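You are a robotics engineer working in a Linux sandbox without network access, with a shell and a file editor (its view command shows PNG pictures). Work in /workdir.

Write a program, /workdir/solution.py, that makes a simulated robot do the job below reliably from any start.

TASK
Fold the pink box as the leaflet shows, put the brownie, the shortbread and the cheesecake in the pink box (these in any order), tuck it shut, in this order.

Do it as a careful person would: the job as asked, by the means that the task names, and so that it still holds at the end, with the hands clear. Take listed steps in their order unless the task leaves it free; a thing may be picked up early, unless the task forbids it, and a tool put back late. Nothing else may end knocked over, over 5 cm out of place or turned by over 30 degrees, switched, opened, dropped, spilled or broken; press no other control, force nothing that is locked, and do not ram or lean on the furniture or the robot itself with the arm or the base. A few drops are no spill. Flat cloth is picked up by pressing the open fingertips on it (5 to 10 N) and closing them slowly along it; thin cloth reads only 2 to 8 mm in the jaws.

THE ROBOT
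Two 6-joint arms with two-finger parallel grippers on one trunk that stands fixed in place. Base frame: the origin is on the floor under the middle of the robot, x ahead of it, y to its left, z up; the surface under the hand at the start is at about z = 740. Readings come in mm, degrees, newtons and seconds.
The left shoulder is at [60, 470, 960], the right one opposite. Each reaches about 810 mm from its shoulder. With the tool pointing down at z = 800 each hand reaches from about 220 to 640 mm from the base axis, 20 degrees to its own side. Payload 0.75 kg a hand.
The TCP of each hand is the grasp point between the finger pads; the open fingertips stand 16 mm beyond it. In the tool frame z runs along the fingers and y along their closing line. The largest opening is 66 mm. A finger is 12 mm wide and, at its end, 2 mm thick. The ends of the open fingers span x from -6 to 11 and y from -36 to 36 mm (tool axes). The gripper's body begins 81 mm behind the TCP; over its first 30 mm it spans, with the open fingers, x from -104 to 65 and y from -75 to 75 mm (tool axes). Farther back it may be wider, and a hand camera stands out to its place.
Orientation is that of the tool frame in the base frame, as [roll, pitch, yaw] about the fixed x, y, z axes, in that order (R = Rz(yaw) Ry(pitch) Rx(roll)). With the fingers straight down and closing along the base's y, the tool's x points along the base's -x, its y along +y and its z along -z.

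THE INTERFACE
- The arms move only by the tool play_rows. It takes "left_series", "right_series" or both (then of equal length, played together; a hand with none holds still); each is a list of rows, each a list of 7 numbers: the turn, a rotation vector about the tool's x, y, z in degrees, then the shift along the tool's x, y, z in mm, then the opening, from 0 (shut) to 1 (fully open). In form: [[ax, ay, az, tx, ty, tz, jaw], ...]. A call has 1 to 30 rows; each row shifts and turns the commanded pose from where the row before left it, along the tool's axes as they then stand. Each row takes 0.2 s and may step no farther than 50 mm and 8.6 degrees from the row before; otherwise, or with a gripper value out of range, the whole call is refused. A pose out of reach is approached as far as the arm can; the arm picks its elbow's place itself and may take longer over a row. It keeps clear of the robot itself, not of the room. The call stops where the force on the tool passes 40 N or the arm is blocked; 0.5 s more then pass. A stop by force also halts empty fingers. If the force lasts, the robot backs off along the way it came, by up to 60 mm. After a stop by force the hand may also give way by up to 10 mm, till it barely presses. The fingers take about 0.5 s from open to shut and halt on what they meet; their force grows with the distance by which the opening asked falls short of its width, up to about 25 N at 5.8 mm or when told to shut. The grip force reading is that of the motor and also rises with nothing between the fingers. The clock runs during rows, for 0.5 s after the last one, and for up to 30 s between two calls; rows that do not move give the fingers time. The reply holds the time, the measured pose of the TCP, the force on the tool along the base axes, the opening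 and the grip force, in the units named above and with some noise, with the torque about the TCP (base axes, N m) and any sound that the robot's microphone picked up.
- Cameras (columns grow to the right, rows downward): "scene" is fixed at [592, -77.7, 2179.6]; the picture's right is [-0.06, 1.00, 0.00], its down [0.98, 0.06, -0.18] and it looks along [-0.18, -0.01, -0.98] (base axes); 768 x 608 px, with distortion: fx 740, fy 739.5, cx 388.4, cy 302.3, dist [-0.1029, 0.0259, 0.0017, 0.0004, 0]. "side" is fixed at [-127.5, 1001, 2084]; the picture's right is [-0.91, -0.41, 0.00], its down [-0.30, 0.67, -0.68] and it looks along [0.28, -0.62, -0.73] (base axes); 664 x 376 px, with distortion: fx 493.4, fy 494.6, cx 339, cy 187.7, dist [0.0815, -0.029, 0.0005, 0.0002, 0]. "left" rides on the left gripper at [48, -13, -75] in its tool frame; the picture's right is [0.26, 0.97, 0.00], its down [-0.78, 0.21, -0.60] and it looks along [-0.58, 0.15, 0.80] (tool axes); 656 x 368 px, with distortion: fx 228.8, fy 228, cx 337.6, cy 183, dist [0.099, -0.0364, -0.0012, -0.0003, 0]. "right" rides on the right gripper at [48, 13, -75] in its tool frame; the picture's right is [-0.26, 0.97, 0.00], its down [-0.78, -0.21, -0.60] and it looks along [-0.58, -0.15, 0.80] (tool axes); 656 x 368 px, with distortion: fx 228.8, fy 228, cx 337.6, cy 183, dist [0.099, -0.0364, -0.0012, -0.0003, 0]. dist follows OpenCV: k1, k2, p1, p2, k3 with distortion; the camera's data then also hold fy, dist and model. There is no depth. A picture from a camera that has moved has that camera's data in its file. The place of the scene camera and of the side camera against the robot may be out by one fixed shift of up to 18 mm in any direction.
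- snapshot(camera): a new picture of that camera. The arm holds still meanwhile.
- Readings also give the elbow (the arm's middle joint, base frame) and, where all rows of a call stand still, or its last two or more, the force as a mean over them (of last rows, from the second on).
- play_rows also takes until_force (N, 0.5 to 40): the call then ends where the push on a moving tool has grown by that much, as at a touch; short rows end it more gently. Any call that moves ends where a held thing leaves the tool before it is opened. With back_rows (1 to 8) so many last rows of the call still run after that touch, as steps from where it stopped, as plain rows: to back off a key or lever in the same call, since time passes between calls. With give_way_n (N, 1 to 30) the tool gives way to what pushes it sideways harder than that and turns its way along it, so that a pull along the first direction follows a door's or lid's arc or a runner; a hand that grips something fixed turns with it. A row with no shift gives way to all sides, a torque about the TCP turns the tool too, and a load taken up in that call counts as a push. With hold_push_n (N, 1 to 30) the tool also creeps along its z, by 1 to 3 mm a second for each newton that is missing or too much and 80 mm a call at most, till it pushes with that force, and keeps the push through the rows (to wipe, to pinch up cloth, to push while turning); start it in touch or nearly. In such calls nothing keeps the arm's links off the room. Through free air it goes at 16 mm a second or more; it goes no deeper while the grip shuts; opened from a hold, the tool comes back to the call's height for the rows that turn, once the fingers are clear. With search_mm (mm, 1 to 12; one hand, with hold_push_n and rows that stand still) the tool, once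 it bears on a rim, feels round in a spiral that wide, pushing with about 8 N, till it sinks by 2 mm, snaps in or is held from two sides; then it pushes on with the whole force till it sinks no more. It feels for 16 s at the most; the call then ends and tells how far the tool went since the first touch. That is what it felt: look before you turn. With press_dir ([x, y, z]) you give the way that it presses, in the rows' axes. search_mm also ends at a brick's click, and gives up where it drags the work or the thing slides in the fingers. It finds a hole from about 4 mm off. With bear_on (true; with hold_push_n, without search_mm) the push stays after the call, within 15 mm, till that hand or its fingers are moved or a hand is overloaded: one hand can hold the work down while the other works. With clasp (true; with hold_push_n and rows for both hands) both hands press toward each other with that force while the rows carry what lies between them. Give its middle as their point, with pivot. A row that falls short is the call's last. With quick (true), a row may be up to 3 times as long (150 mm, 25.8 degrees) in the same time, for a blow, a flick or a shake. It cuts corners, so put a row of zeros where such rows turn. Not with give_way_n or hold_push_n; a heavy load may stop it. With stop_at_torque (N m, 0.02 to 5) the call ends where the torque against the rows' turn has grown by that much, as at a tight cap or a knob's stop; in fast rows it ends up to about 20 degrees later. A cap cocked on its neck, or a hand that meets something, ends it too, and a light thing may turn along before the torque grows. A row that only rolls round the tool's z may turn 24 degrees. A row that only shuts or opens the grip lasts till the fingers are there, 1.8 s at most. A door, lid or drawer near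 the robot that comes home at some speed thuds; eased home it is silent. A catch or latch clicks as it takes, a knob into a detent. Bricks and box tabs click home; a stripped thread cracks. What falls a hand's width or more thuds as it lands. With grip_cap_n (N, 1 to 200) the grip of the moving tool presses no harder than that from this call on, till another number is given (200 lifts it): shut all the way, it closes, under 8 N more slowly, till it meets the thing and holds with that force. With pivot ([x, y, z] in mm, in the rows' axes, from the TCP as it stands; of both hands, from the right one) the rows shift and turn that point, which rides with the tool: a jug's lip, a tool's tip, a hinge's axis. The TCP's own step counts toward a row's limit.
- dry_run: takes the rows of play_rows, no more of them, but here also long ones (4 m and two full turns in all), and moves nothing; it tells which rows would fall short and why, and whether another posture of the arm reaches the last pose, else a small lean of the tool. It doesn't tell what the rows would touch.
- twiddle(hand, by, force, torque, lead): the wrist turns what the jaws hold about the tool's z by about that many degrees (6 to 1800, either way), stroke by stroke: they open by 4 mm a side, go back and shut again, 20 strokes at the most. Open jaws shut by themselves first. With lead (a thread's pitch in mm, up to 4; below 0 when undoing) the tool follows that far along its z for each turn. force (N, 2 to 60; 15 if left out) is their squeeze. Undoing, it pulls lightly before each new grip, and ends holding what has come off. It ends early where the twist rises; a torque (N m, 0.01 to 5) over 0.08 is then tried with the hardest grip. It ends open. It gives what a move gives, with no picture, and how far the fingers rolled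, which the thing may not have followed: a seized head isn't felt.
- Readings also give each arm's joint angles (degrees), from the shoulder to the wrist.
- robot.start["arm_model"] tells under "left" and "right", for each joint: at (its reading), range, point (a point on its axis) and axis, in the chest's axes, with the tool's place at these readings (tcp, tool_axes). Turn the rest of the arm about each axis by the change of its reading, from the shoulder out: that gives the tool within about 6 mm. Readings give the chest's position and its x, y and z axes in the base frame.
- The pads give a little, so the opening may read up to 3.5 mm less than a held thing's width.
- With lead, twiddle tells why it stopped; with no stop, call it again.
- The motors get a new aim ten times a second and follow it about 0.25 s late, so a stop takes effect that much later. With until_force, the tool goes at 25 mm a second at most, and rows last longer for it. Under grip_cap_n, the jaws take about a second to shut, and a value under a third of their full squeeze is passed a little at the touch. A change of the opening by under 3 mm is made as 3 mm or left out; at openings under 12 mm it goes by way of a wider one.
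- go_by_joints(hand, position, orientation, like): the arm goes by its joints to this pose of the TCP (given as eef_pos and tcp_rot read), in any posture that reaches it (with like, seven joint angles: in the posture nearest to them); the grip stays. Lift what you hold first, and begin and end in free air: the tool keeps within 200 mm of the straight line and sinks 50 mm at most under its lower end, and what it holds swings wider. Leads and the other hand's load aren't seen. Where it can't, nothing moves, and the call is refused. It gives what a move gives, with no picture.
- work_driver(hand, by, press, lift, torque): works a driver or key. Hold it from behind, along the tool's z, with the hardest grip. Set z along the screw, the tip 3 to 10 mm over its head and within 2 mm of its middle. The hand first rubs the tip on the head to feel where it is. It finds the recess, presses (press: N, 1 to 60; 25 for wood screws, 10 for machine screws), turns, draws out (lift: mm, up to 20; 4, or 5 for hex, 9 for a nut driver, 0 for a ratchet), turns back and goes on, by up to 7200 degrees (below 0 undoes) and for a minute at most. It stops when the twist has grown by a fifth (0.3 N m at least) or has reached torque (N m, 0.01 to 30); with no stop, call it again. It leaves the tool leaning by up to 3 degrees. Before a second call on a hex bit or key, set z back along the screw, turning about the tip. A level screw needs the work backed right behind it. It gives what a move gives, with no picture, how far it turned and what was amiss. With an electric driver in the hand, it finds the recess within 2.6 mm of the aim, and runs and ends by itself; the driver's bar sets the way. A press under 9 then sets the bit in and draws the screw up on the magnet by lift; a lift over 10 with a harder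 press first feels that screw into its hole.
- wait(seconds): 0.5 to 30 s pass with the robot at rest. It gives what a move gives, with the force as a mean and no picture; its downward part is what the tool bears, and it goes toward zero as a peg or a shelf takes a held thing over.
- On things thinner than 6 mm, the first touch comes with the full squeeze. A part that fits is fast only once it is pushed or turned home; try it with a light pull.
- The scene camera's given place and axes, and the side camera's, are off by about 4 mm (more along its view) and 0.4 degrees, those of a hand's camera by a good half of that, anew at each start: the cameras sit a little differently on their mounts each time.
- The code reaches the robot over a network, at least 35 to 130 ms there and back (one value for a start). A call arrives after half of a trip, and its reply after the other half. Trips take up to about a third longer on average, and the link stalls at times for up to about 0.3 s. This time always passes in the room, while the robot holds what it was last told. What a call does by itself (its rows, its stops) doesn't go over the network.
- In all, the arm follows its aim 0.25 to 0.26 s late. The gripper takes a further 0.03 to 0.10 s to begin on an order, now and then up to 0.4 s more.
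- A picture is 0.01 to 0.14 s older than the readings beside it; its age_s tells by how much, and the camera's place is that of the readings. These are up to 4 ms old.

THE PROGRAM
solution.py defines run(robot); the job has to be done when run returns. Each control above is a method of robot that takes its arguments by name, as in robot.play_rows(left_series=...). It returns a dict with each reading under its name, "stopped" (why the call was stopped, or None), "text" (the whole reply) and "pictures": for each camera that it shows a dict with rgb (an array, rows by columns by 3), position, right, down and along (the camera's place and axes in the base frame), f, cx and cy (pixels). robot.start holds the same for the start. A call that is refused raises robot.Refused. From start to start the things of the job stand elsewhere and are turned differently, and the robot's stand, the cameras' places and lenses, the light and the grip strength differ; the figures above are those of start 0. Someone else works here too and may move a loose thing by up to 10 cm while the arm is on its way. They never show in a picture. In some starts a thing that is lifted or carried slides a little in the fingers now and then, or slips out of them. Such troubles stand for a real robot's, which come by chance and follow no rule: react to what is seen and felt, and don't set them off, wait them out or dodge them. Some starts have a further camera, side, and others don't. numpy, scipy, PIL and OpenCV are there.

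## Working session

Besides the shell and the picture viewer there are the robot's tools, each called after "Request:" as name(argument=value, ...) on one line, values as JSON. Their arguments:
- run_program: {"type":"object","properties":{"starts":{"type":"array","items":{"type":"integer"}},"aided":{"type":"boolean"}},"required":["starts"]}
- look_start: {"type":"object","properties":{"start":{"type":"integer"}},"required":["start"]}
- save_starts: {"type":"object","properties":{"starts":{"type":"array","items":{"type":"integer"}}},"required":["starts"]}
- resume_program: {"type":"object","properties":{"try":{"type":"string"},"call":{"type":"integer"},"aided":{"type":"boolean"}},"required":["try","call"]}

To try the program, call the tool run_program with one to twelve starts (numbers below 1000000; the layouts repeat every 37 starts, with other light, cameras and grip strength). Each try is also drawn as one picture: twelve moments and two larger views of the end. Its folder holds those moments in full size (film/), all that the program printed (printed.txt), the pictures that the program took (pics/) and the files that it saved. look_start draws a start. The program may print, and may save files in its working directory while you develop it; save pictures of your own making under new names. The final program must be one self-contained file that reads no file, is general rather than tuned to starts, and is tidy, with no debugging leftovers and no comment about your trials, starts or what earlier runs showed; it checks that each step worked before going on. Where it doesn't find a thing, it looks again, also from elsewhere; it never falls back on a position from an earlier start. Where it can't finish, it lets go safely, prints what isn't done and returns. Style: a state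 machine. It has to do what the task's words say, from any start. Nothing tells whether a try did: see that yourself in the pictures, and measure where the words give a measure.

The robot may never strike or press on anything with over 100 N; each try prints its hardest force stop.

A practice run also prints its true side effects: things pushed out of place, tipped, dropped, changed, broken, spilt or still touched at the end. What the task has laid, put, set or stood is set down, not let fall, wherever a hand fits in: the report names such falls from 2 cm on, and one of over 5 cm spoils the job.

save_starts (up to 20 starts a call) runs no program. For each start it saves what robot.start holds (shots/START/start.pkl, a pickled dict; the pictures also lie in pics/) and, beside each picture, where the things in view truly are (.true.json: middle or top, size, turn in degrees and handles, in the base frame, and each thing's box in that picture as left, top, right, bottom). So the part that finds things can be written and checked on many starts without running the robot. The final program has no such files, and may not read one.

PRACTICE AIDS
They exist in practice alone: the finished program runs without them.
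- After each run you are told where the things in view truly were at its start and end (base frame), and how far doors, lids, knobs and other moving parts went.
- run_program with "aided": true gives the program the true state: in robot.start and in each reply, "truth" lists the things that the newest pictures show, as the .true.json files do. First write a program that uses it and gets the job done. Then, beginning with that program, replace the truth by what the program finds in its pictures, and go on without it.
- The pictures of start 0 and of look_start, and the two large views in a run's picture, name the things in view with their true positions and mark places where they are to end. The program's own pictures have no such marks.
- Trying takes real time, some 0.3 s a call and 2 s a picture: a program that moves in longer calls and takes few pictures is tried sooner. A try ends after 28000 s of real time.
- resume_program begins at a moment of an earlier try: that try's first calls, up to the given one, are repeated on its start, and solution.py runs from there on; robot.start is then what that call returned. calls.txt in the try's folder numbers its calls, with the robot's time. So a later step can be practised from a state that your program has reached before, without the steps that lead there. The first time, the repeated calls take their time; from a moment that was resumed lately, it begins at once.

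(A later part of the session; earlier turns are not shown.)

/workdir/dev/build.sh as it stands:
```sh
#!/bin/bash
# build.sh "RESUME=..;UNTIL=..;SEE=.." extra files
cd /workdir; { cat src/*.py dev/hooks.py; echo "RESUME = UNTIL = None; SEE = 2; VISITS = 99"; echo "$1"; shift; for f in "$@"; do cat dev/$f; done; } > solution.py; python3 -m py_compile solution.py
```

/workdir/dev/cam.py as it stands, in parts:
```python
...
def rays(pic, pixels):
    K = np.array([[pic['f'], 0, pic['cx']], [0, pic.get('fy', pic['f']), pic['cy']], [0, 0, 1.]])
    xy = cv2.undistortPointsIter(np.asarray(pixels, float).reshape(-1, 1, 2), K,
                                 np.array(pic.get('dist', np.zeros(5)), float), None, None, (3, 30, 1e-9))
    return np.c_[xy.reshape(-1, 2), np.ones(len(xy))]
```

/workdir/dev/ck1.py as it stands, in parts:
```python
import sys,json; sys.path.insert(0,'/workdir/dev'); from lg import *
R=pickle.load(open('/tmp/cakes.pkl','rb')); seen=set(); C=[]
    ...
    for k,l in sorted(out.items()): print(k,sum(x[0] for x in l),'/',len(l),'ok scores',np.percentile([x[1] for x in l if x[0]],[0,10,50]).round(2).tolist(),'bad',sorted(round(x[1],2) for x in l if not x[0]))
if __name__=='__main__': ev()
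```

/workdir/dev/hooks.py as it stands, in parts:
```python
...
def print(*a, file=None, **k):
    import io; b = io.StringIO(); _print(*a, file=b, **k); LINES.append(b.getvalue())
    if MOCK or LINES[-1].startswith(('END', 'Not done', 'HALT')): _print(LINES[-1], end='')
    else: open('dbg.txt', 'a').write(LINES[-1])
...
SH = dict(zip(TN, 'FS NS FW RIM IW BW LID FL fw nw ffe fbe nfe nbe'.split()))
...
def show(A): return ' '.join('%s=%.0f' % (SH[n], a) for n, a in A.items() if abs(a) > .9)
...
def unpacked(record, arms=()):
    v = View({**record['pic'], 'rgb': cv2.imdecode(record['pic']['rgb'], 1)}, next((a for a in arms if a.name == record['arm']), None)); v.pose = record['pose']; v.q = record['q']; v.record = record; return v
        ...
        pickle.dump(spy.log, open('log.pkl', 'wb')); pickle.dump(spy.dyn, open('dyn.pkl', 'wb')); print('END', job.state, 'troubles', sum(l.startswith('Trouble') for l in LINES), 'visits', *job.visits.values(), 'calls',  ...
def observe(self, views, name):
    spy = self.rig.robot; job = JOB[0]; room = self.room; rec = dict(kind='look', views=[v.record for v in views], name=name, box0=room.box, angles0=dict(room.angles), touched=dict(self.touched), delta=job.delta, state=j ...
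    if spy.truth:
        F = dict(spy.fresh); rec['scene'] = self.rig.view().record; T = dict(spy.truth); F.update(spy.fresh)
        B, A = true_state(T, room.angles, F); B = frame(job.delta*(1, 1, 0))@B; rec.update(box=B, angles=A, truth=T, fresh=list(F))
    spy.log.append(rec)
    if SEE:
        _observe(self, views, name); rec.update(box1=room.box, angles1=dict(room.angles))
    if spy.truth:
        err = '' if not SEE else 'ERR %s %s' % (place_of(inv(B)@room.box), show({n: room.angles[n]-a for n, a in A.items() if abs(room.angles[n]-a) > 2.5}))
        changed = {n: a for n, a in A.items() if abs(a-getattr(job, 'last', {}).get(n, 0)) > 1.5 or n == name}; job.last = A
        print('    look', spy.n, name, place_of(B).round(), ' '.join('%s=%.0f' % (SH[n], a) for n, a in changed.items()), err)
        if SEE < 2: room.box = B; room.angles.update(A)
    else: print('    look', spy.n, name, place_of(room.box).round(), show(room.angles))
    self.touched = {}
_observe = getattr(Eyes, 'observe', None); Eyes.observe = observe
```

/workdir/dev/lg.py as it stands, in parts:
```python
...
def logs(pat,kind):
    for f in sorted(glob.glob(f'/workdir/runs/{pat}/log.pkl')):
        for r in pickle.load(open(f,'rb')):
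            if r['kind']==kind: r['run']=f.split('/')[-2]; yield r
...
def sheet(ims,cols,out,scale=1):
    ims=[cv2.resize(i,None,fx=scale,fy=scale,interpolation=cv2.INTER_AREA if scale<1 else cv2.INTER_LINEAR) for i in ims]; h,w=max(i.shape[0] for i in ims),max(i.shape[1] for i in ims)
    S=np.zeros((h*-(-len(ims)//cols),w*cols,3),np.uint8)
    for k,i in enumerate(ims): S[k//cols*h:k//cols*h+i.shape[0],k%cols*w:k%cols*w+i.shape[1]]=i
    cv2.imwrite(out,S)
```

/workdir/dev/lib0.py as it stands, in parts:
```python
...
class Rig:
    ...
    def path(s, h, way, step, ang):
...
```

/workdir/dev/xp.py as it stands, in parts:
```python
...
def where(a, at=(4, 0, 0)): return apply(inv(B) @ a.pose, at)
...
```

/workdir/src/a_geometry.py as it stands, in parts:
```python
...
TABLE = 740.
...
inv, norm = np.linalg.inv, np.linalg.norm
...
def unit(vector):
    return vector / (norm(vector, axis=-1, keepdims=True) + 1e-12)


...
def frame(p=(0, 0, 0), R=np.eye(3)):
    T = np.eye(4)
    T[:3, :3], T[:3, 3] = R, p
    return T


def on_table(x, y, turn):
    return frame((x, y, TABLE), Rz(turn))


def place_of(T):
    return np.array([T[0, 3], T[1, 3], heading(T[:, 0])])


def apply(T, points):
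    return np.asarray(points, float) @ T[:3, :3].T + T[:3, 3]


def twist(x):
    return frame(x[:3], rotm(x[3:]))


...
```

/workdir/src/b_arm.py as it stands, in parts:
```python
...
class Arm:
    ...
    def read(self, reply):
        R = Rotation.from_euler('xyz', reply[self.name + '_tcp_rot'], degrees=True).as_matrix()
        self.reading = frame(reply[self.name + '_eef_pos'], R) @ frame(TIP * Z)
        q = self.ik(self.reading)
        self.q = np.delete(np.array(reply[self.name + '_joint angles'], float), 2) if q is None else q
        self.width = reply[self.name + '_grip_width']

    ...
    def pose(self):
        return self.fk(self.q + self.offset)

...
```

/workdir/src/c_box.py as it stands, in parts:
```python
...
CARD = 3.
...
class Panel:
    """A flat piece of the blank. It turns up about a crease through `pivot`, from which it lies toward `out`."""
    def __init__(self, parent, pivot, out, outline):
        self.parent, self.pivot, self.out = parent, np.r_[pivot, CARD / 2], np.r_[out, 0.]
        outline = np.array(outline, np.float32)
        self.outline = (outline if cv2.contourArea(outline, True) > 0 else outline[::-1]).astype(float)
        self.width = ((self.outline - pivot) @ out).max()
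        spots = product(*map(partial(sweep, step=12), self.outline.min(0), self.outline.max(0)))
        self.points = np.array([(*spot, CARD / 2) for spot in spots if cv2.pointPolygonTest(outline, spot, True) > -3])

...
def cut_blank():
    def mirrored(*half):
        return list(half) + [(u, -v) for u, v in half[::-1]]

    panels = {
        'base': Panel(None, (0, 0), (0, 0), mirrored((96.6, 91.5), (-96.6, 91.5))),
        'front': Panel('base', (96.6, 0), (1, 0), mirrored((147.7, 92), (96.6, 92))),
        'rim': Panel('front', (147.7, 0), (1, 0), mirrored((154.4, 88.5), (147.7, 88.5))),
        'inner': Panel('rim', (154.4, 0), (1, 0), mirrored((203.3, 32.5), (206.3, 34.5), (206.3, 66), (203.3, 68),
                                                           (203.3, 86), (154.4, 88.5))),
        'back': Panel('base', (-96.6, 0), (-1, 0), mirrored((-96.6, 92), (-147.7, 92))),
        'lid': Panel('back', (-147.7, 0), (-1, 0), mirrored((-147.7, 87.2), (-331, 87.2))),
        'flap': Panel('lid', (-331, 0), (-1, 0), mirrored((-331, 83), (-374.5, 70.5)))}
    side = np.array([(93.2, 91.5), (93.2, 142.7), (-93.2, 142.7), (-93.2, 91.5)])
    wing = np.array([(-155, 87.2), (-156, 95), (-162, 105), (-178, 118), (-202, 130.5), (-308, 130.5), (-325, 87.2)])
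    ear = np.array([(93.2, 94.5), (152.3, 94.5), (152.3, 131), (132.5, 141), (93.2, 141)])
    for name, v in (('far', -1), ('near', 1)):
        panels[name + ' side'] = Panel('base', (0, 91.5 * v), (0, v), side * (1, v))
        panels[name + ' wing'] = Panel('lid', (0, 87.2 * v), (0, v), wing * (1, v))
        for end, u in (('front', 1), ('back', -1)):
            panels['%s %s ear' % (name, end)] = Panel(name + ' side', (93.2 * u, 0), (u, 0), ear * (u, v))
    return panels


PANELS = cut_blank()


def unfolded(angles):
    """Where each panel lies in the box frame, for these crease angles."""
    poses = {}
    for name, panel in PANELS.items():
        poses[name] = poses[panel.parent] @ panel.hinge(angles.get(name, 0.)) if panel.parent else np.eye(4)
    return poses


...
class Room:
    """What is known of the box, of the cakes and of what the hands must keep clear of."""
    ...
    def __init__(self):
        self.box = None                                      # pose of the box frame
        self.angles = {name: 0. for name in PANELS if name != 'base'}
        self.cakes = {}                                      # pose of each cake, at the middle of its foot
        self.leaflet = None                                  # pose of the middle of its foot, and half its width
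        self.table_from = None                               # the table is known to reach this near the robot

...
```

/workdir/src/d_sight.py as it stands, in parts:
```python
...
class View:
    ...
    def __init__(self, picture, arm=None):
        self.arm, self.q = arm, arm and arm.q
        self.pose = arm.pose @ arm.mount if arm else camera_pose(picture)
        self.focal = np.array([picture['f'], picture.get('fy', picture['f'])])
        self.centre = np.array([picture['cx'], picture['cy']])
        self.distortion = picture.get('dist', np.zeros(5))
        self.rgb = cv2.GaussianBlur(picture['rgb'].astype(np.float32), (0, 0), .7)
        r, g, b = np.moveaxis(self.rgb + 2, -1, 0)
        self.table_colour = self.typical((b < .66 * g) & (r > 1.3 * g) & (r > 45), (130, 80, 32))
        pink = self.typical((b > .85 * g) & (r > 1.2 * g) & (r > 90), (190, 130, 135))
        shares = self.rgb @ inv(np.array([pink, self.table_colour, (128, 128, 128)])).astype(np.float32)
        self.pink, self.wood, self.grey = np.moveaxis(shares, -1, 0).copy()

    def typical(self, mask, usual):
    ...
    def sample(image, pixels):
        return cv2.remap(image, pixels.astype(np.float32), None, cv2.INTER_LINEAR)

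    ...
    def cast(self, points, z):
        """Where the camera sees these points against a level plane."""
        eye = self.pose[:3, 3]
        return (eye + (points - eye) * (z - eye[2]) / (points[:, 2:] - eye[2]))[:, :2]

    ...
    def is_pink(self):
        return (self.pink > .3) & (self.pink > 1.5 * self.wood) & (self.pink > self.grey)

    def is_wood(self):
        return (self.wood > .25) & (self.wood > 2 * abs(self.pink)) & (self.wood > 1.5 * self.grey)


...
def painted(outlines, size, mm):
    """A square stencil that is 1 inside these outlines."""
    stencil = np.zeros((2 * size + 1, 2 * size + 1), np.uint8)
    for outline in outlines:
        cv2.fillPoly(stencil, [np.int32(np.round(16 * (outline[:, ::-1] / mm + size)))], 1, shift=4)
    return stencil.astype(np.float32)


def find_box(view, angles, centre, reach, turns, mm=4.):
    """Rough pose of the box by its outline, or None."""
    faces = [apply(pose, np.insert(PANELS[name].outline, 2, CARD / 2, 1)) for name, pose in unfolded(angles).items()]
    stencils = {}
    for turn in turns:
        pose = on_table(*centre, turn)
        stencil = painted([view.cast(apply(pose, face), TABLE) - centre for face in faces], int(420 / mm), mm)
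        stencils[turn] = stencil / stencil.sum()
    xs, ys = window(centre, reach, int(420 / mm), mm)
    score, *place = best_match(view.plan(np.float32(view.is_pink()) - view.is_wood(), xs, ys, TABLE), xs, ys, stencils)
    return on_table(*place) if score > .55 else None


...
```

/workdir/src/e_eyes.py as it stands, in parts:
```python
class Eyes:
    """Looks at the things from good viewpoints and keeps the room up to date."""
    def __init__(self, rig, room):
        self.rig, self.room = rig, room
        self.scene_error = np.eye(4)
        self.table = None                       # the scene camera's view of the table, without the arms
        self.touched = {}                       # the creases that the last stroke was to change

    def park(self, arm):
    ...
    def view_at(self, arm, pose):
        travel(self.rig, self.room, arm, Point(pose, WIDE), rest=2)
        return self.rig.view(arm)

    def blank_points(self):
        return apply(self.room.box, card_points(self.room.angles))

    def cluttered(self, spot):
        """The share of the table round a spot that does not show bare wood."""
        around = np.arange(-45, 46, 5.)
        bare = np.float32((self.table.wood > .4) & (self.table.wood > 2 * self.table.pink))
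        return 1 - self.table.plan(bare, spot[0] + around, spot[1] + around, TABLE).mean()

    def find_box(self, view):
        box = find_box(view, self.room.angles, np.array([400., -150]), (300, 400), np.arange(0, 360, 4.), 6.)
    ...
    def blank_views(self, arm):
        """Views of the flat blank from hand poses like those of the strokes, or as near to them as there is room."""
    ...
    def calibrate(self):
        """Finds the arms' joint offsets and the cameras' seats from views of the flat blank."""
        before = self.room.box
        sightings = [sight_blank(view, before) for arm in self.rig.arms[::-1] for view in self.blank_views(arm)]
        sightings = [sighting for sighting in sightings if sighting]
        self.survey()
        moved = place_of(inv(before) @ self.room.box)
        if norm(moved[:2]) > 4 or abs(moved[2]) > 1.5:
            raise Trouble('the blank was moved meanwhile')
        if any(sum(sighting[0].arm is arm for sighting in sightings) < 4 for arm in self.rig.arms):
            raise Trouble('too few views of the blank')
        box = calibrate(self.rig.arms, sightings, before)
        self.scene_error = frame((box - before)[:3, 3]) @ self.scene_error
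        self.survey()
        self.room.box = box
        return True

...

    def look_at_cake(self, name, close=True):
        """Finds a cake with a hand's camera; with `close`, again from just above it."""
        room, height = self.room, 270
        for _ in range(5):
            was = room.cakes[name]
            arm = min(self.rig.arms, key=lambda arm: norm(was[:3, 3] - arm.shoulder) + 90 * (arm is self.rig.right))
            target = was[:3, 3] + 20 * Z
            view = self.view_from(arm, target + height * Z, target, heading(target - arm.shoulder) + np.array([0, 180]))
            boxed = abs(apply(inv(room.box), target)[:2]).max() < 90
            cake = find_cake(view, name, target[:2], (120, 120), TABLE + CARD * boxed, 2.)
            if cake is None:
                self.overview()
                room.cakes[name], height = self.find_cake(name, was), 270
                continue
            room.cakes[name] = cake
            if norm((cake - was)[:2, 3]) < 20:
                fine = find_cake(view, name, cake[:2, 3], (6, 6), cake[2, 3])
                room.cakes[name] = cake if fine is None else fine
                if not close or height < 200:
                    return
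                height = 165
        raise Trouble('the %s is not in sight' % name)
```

View /tmp/s1.png

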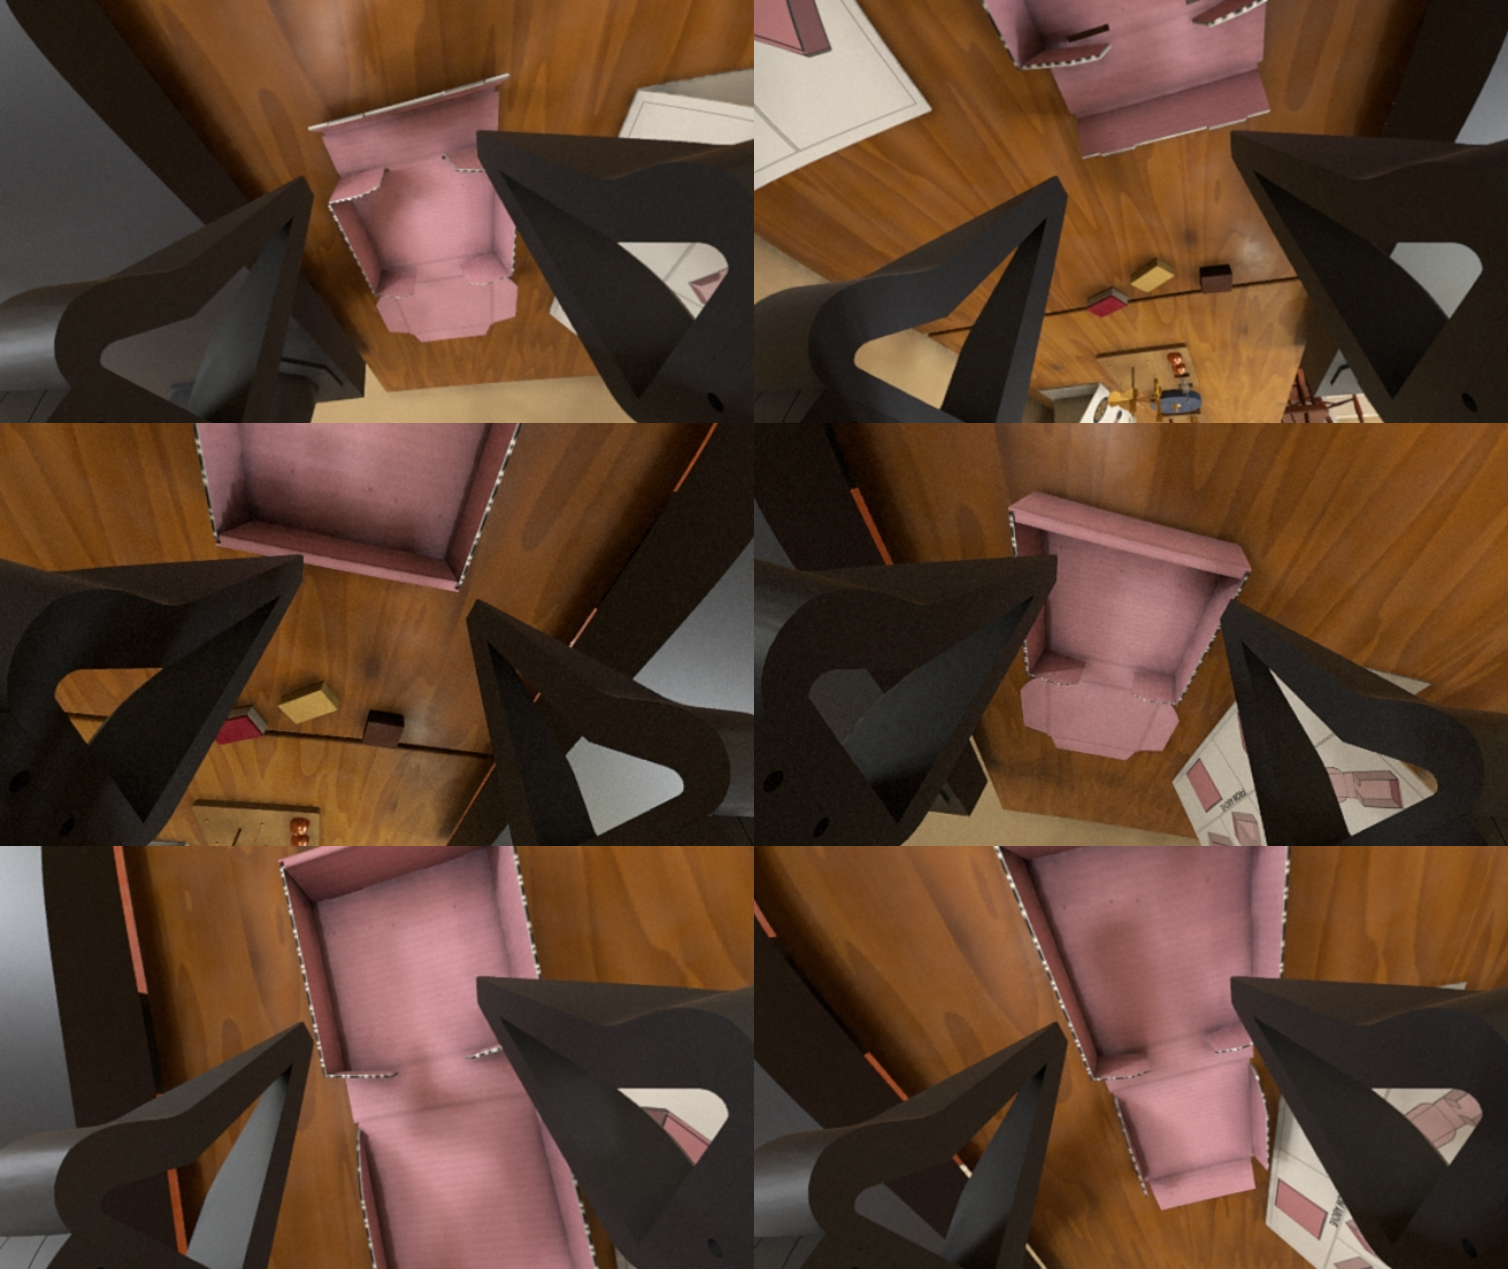

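View /tmp/s.png

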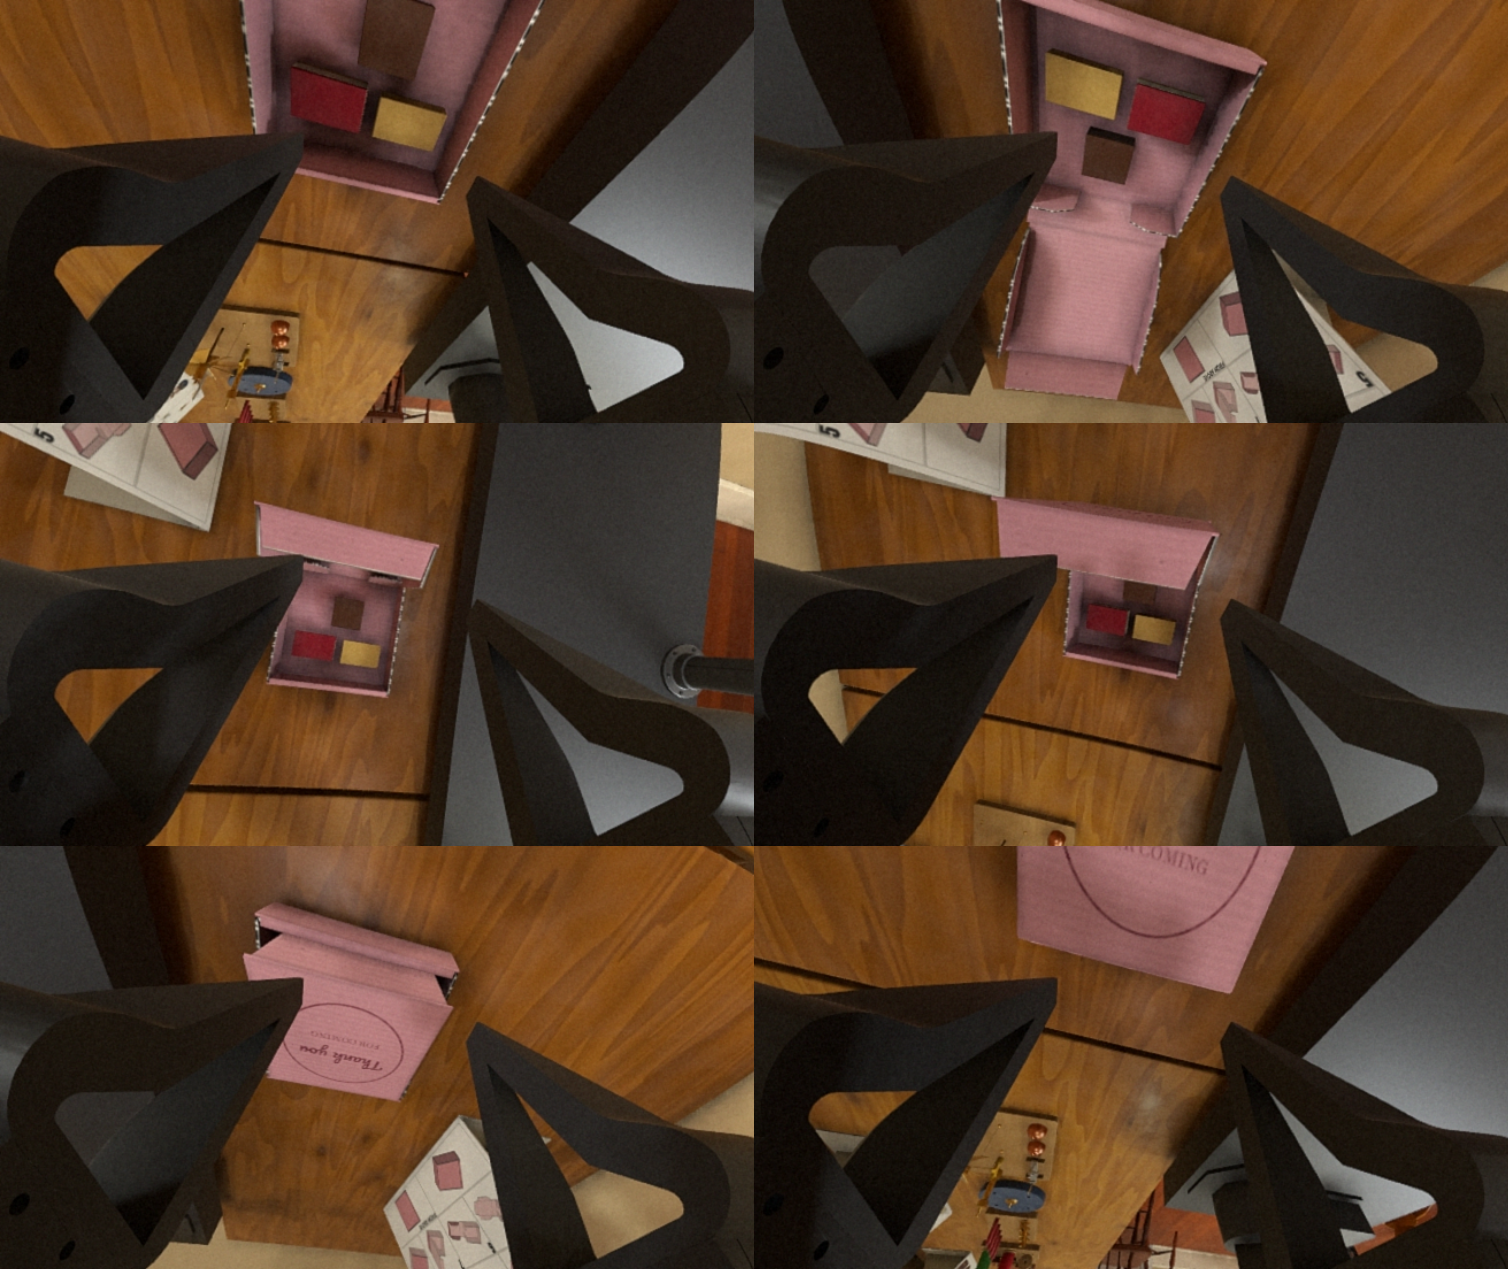

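```bash
cd /workdir; cp src/d_tfit.py /tmp/d_tfit_old.py; cat > /tmp/e4.py <<'E'
import sys; sys.path.insert(0,'/workdir/dev'); from ed import *
sub(C,"""        'inner': Panel('rim', (154.4, 0), (1, 0), mirrored((203.3, 32.5), (206.3, 34.5), (206.3, 66), (203.3, 68),
                                                           (203.3, 86), (154.4, 88.5))),""","""        'inner': Panel('rim', (154.4, 0), (1, 0), mirrored((203.3, 86), (154.4, 88.5))),""")
sub(C,"PANELS = cut_blank()\n","PANELS = cut_blank()\nCREASES = list(PANELS)[1:]\n")
sub(C,"{name: 0. for name in PANELS if name != 'base'}","dict.fromkeys(CREASES, 0.)")
old=open('/tmp/d_tfit_old.py').read()
open(T,'w').write('''

# ------------------------------------------------------------------------------------------------ fitting the box
PINK, WOOD, CUT = range(3)                      # what a ray meets: a face, no card, or a grey cut edge


def line_of(name):
    """A panel and those that it hangs from."""
    return [name] + line_of(PANELS[name].parent) if name else []


def slabs():
    """Each panel as a convex slab: its bounding planes with their looks, and short pieces of its edges."""
    planes, looks, pieces = np.tile([0., 0, 0, -1], (len(PANELS), 9, 1)), np.full((len(PANELS), 9), PINK), []
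    for i, (name, panel) in enumerate(PANELS.items()):
        planes[i, :2] = (0, 0, -1, 0), (0, 0, 1, -CARD)
        creases = [PANELS[other] for other in CREASES if name in (other, PANELS[other].parent)]
        corners = np.insert(panel.outline, 2, 0, 1)
        for j, (a, b) in enumerate(zip(corners, np.roll(corners, -1, 0)), 2):
            along, count = unit(b - a), round(norm(b - a) / 7)
            planes[i, j] = *np.cross(along, Z), -np.cross(along, Z) @ a
            if all(abs(((a + b) / 2 - crease.pivot) @ crease.out) > .1 for crease in creases):
                looks[i, j] = CUT
            pieces += [(i, *a + (b - a) * (k + .5) / count + z * Z, *along) for k in range(count) for z in (0, CARD)]
    pieces = np.array(pieces)
    return planes, looks, pieces[:, 0].astype(int), pieces[:, 1:4], pieces[:, 4:]


PLANES, LOOKS, EDGE_PANEL, EDGE_POINT, EDGE_WAY = slabs()
MOVES_WITH = np.array([[crease in line_of(name) for crease in CREASES] for name in PANELS])


def trace(poses, eye, rays):
    """What each ray meets first: its look, its panel and its distance."""
    planes = np.float32(PLANES @ inv(frame(-eye) @ poses)).transpose(1, 0, 2)
    slopes = planes[..., :3] @ np.float32(rays.T) + 1e-9
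    reach = -planes[..., 3:] / slopes
    entry = np.where(slopes < 0, reach, 0)
    depth = entry.max(0)
    depth[(depth > np.where(slopes > 0, reach, np.inf).min(0)) | (depth == 0)] = np.inf
    panel, ray = depth.argmin(0), np.arange(len(rays))
    depth, missed = depth[panel, ray], np.isinf(depth[panel, ray])
    return np.where(missed, WOOD, LOOKS[panel, entry[:, panel, ray].argmax(0)]), np.where(missed, -1, panel), depth


Edges = namedtuple('Edges', 'panel point gain offset strength weight')


def match_edges(view, camera, poses, radius):
    """Seeks each piece of edge that should show in a picture, up to `radius` pixels to either side of its place."""
    turn, eye = poses[EDGE_PANEL, :3, :3], camera[:3, 3]
    point = np.einsum('nij,nj->ni', turn, EDGE_POINT) + poses[EDGE_PANEL, :3, 3]
    way = np.einsum('nij,nj->ni', turn, EDGE_WAY)
    pixel, ray = norm(point - eye, axis=1) / view.focal[0], unit(point - eye)
    across = np.cross(way, ray)
    weight, across = np.minimum(1, 1.3 * norm(across, axis=1) / pixel), unit(across) * pixel[:, None]
    i = np.flatnonzero((ray @ camera[:3, 2] > .5) & (view.sample(view.free, view.pixels(point[None], camera))[0] > .9))
    look, panel, depth = (part.reshape(2, -1) for part in trace(
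        poses, eye, unit(np.vstack([(point - eye + side * across)[i] for side in (-.7, .7)]))))
    own = panel == EDGE_PANEL[i]
    shows = (look[0] != look[1]) & own.any(0) & (own | (depth > pixel[i] * view.focal[0] - 4)).all(0)
    i, look = i[shows], look[:, shows]
    if not len(i):
        return Edges(i, point[i], point[i], *np.zeros((3, 0)))
    steps = np.arange(-radius - 2, radius + 2.1)
    lines = point[i, None] + steps[:, None] * across[i, None]
    pixels = [view.pixels(lines + along * way[i, None], camera) for along in (-2.4, 0, 2.4)]
    shares = np.mean([view.sample(view.shares, line) for line in pixels], 0)
    rising = np.einsum('nsc,nc->ns', shares, np.eye(3)[look[1]] - np.eye(3)[look[0]])
    light = cv2.blur(abs(shares).sum(-1), (5, 1))[:, 1:-1] + .1
    step = (rising[:, 2:] - rising[:, :-2]) / light * (view.sample(view.free, pixels[1])[:, 1:-1] > .9)
    best = 1 + (np.minimum(step, .7 + .1 * step) * (1 - .3 * abs(steps[1:-1]) / radius))[:, 1:-1].argmax(1)
    before, peak, after = (step[np.arange(len(i)), best + k] for k in (-1, 0, 1))
    offset = steps[best + 1] + np.clip(.5 * (before - after) / np.minimum(before + after - 2 * peak, -.01), -1, 1)
    strength = np.clip((peak - .15) / .35, 0, 1)
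    return Edges(EDGE_PANEL[i], point[i], across[i] / pixel[i, None] ** 2, offset, strength, weight[i])


class Fit:
    """Fits the folded blank to pictures. Its figures are the box's place, the creases' angles and, for each picture,
    a twist that takes the camera to where it truly was. Each has a guess and a spread."""
    ANGLES = slice(3, 3 + len(CREASES))

    def __init__(self, views, box, angles, place_spread, angle_spread, camera_spread):
        self.views = views
        self.x = self.guess = np.r_[place_of(box), [angles[name] for name in CREASES], np.zeros(6 * len(views))]
        self.spread = np.r_[place_spread, angle_spread, np.tile(np.repeat(camera_spread, 3), len(views))]
        self.information = np.diag(self.spread ** -2.)

    def angles(self, x):
        return dict(zip(CREASES, x[self.ANGLES]))

    def poses(self, x):
        return on_table(*x[:3]) @ np.array(list(unfolded(self.angles(x)).values()))

    def cameras(self, x):
        return [view.pose @ twist(own) for view, own in zip(self.views, x[self.ANGLES.stop:].reshape(-1, 6))]

    def edges(self, x, radius):
        poses = self.poses(x)
        return [match_edges(view, camera, poses, radius) for view, camera in zip(self.views, self.cameras(x))]

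    def surprise(self, x):
        return norm((x - self.guess) / self.spread) ** 2

    def support(self, x, within=2., panels=range(len(PANELS))):
        """How much of these panels' edges is found in place, and how much should show."""
        edges = Edges(*map(np.concatenate, zip(*self.edges(x, np.ceil(within)))))
        weight = edges.weight * np.isin(edges.panel, panels)
        return weight @ (edges.strength / (1 + (edges.offset / within) ** 4)), weight.sum()

    def direction(self, changes):
        step = np.zeros(len(self.x))
        step[self.ANGLES] = [changes.get(name, 0) for name in CREASES]
        return step

    def possible(self, x):
        return x[self.ANGLES].min() > -8 and x[self.ANGLES].max() < 112

    def cover(self, steps, mm=4., size=150):
        """Moves along these steps, coarsely and then finely, till the outline covers most pink and least wood."""
        middle, around = self.x[:2], mm * np.arange(-size, size + 1)
        plans = [view.plan(view.free * np.clip(2 * (view.pink - view.wood), -1, 1) * (view.is_pink() | view.is_wood()),
                           middle[0] + around, middle[1] + around, TABLE) for view in self.views]

        def covered(x):
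            faces = [apply(pose, panel.face) for pose, panel in zip(self.poses(x), PANELS.values())]
            return sum(np.vdot(plan, painted([view.cast(face, TABLE) - middle for face in faces], size, mm))
                       for view, plan in zip(self.views, plans)) * mm ** 2 / 150 - self.surprise(x)

        best = covered(self.x)
        for scale, step in product((16, 16, 8, 8, 4, 4, 2, 2), steps):
            for x in filter(self.possible, [self.x + k * scale * step for k in (-2, -1, 1, 2)]):
                best, self.x = max((best, self.x), (covered(x), x), key=lambda choice: choice[0])

    def scan(self, name):
        """Sets a crease to the angle at which most of the edges are found."""
        def worth(x):
            found, due = self.support(x, 2.5)
            return found - .3 * due - self.surprise(x) / 2

        now = self.angles(self.x)[name]
        turns = [turn for turn in np.arange(-108, 109, 4) if -3 < now + turn < 104 or not turn]
        self.x = max((self.x + self.direction({name: turn}) for turn in turns), key=worth)

    def refine(self, radii):
        """Gauss-Newton steps on the edges that are found within each of these radii in turn."""
        for radius in radii:
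            poses, cameras, rows = self.poses(self.x), self.cameras(self.x), []
            axes = [X, Y, Z] + [pose[:3, :3] @ np.cross(PANELS[name].out, Z) for pose, name in zip(poses[1:], CREASES)]
            pivots = [apply(pose, panel.pivot) for pose, panel in zip(poses, PANELS.values())]
            found = self.edges(self.x, radius)
            for k, (camera, edges) in enumerate(zip(cameras, found)):
                def turning(pivot):
                    return np.radians(np.cross(edges.point - pivot, edges.gain))

                turns = np.stack([turning(pivot) @ axis for pivot, axis in zip(pivots, axes[2:])], 1)
                own = -np.hstack([edges.gain @ camera[:3, :3], turning(camera[:3, 3]) @ camera[:3, :3]])
                rows.append(np.hstack([edges.gain[:, :2], turns[:, :1], turns[:, 1:] * MOVES_WITH[edges.panel],
                                       np.kron(np.eye(len(cameras))[k], own)]))
            J, edges = np.vstack(rows), Edges(*map(np.concatenate, zip(*found)))
            step, prior = np.zeros(len(self.x)), self.spread ** -2.
            for scale in np.maximum(.8, radius * np.array([.7, .5, .35, .25, .25])):
                weight = edges.weight * edges.strength / (1 + ((edges.offset - J @ step) / scale) ** 2) / scale ** 2
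                self.information = J.T * weight @ J + np.diag(prior)
                step = np.linalg.solve(self.information, J.T @ (weight * edges.offset) + prior * (self.guess - self.x))
            self.x = self.x + step


def sight_blank(view, box):
    """The flat blank's pose in the camera's frame with its covariance, or None."""
    fit = Fit([view], box, dict.fromkeys(CREASES, 0), [.001] * 3, [.001] * len(CREASES), (10, 5))
    fit.refine((30, 24, 18, 12, 8, 5, 3, 2, 2))
    found, due = fit.support(fit.x, 1.5)
    if found > max(30, .5 * due):
        return view, inv(fit.cameras(fit.x)[0]) @ box, inv(fit.information)[-6:, -6:]
'''+old)
sub(C,"        self.width = ((self","        self.face = np.insert(self.outline, 2, CARD / 2, 1)\n        self.width = ((self")
sub(D,"apply(pose, np.insert(PANELS[name].outline, 2, CARD / 2, 1))","apply(pose, PANELS[name].face)")
sub(D,"""        shares = self.rgb @ inv(np.array([pink, self.table_colour, (128, 128, 128)])).astype(np.float32)
        self.pink, self.wood, self.grey = np.moveaxis(shares, -1, 0).copy()
""","""        self.shares = self.rgb @ inv(np.array([pink, self.table_colour, (128, 128, 128)])).astype(np.float32)
        self.pink, self.wood, self.grey = np.moveaxis(self.shares, -1, 0).copy()
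        self.free = np.ones_like(self.pink)                  # 0 where the fingers hide the room
""")
sub(E,"""        self.touched = {}                       # the creases that the last stroke was to change
""","""        self.touched = {}                       # the angles that the last stroke was to leave
        self.seen = {}                          # for each hand, the pixels that have shown card or wood
""")
sub(E,"""        return self.rig.view(arm)

""","""        return self.rig.view(arm)

    def mask_fingers(self, views):
        for view in views:
            seen = cv2.medianBlur(np.uint8(view.is_pink() | view.is_wood()), 5)
            self.seen[view.arm.name] = seen | self.seen.get(view.arm.name, 0)
        for view in views:
            seen = cv2.morphologyEx(self.seen[view.arm.name], cv2.MORPH_CLOSE, np.ones((7, 7)))
            view.free = np.float32(cv2.erode(seen, np.ones((7, 7)), borderValue=0))
        return views

""")
sub(E,"""        sightings = [sight_blank(view, before) for arm in self.rig.arms[::-1] for view in self.blank_views(arm)]
        sightings = [sighting for sighting in sightings if sighting]
""","""        views = self.mask_fingers([view for arm in self.rig.arms[::-1] for view in self.blank_views(arm)])
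        sightings = list(filter(None, (sight_blank(view, before) for view in views)))
""")
sub(E,"    def look_at_cake(",'''    def observe(self, views, name):
        """Fits the box to the views, and tells whether that fit is good."""
        room, touched = self.room, self.touched
        loose = [crease for crease in CREASES if crease == name or crease in touched]
        spread = [30 if crease in loose else 3 if room.angles[crease] else .05 for crease in CREASES]
        fit = Fit(self.mask_fingers(views), room.box, room.angles, (40, 40, 10), spread, (.7, .15))
        steps = list(np.eye(3, len(fit.x)) * [[1], [1], [.3]])
        steps += [fit.direction({crease: .3 if crease in ('back', 'lid') else 1}) for crease in loose]
        fit.cover(steps)
        fit.refine((8, 5))
        for crease in loose:
            if crease not in ('back', 'lid', 'rim'):
                fit.scan(crease)
        fit.refine((5, 3, 2, 2))
        self.fit = fit
        room.box = on_table(*fit.x[:3])
        room.angles.update({crease: angle for crease, angle in fit.angles(fit.x).items() if room.angles[crease] or crease in loose})

    def look_at_cake(''')
E
python3 /tmp/e4.py; dev/build.sh "SEE=0"; cat > dev/ob.py <<'E'
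import sys,time; sys.path.insert(0,'/workdir/dev'); from lg import *
import types
AR={n:types.SimpleNamespace(name=n) for n in ('left','right')}
def vw(rec):
    v=unpacked(rec); v.arm=AR.get(rec['arm']); return v
def eyes_for(run):
    e=Eyes(None,Room())
    for r in logs(run,'cal'): e.mask_fingers([vw(x) for x in r['views']])
    return e
def overlay(fit,x=None,scale=1.5):
    x=fit.x if x is None else x; ims=[]
    for v,cam,ed in zip(fit.views,fit.cameras(x),fit.edges(x,2)):
        im=cv2.resize(img(v.record),None,fx=scale,fy=scale); f=cv2.resize(v.free,None,fx=scale,fy=scale); im[f<.5]=im[f<.5]//2+np.uint8([40,0,0])
        if len(ed.point):
          for p,s,o in zip((v.pixels(ed.point,cam)+.5)*scale-.5,ed.strength,ed.offset): cv2.circle(im,tuple(np.int32(np.round(p*16))),14,(0,255,0) if s>.4 and abs(o)<1.5 else (255,0,0) if s<=.4 else (0,0,255),-1,cv2.LINE_AA,4)
        ims.append(im)
    return ims
def one(e,r):
    e.room.box=r['box0']; e.room.angles={n:(0. if abs(a)<1.6 and n not in r['touched'] else a) for n,a in r['angles0'].items()}; e.touched=dict(r['touched']); t=time.process_time()
    G['_observe'](e,[vw(x) for x in r['views']],r['name']); return time.process_time()-t
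def report(i,e,r,t):
    f,d=e.fit.support(e.fit.x,1.5); A=r['angles']
    print(i,r['name'],'%.0fs'%t,'q %.2f/%d'%(f/max(d,1),d),place_of(inv(r['box'])@e.room.box),' '.join('%s=%.0f%+.0f'%(SH[n],a,e.room.angles[n]-a) for n,a in A.items() if abs(e.room.angles[n]-a)>2.5 or n==r['name']))
if __name__=='__main__':
    run=sys.argv[1]; R=list(logs(run,'look')); e=eyes_for(run); ims=[]
    pick=eval('np.r_[%s]'%sys.argv[2]) if len(sys.argv)>2 else range(len(R))
    if len(pick)<5:
        for r in R[:pick[0]:3]: e.mask_fingers([vw(x) for x in r['views']])
    for i in pick:
        if i<len(R):
            t=one(e,R[i]); report(i,e,R[i],t)
            if len(pick)<5: ims+=overlay(e.fit,scale=1.15)
    if ims: sheet(ims,2,'/tmp/s.png')
E
python3 dev/ob.py 082_start10 13,24,42
```

```text
13 far side 0s q 0.83/356 [ 1.6 -0.3  0.3] FS=54+1
24 near back ear 0s q 0.95/429 [0.3 0.8 0.4] nbe=79-0
42 front 1s q 0.90/248 [0.5 0.6 0.3] FW=90-1 RIM=80+3 fbe=81+3
```

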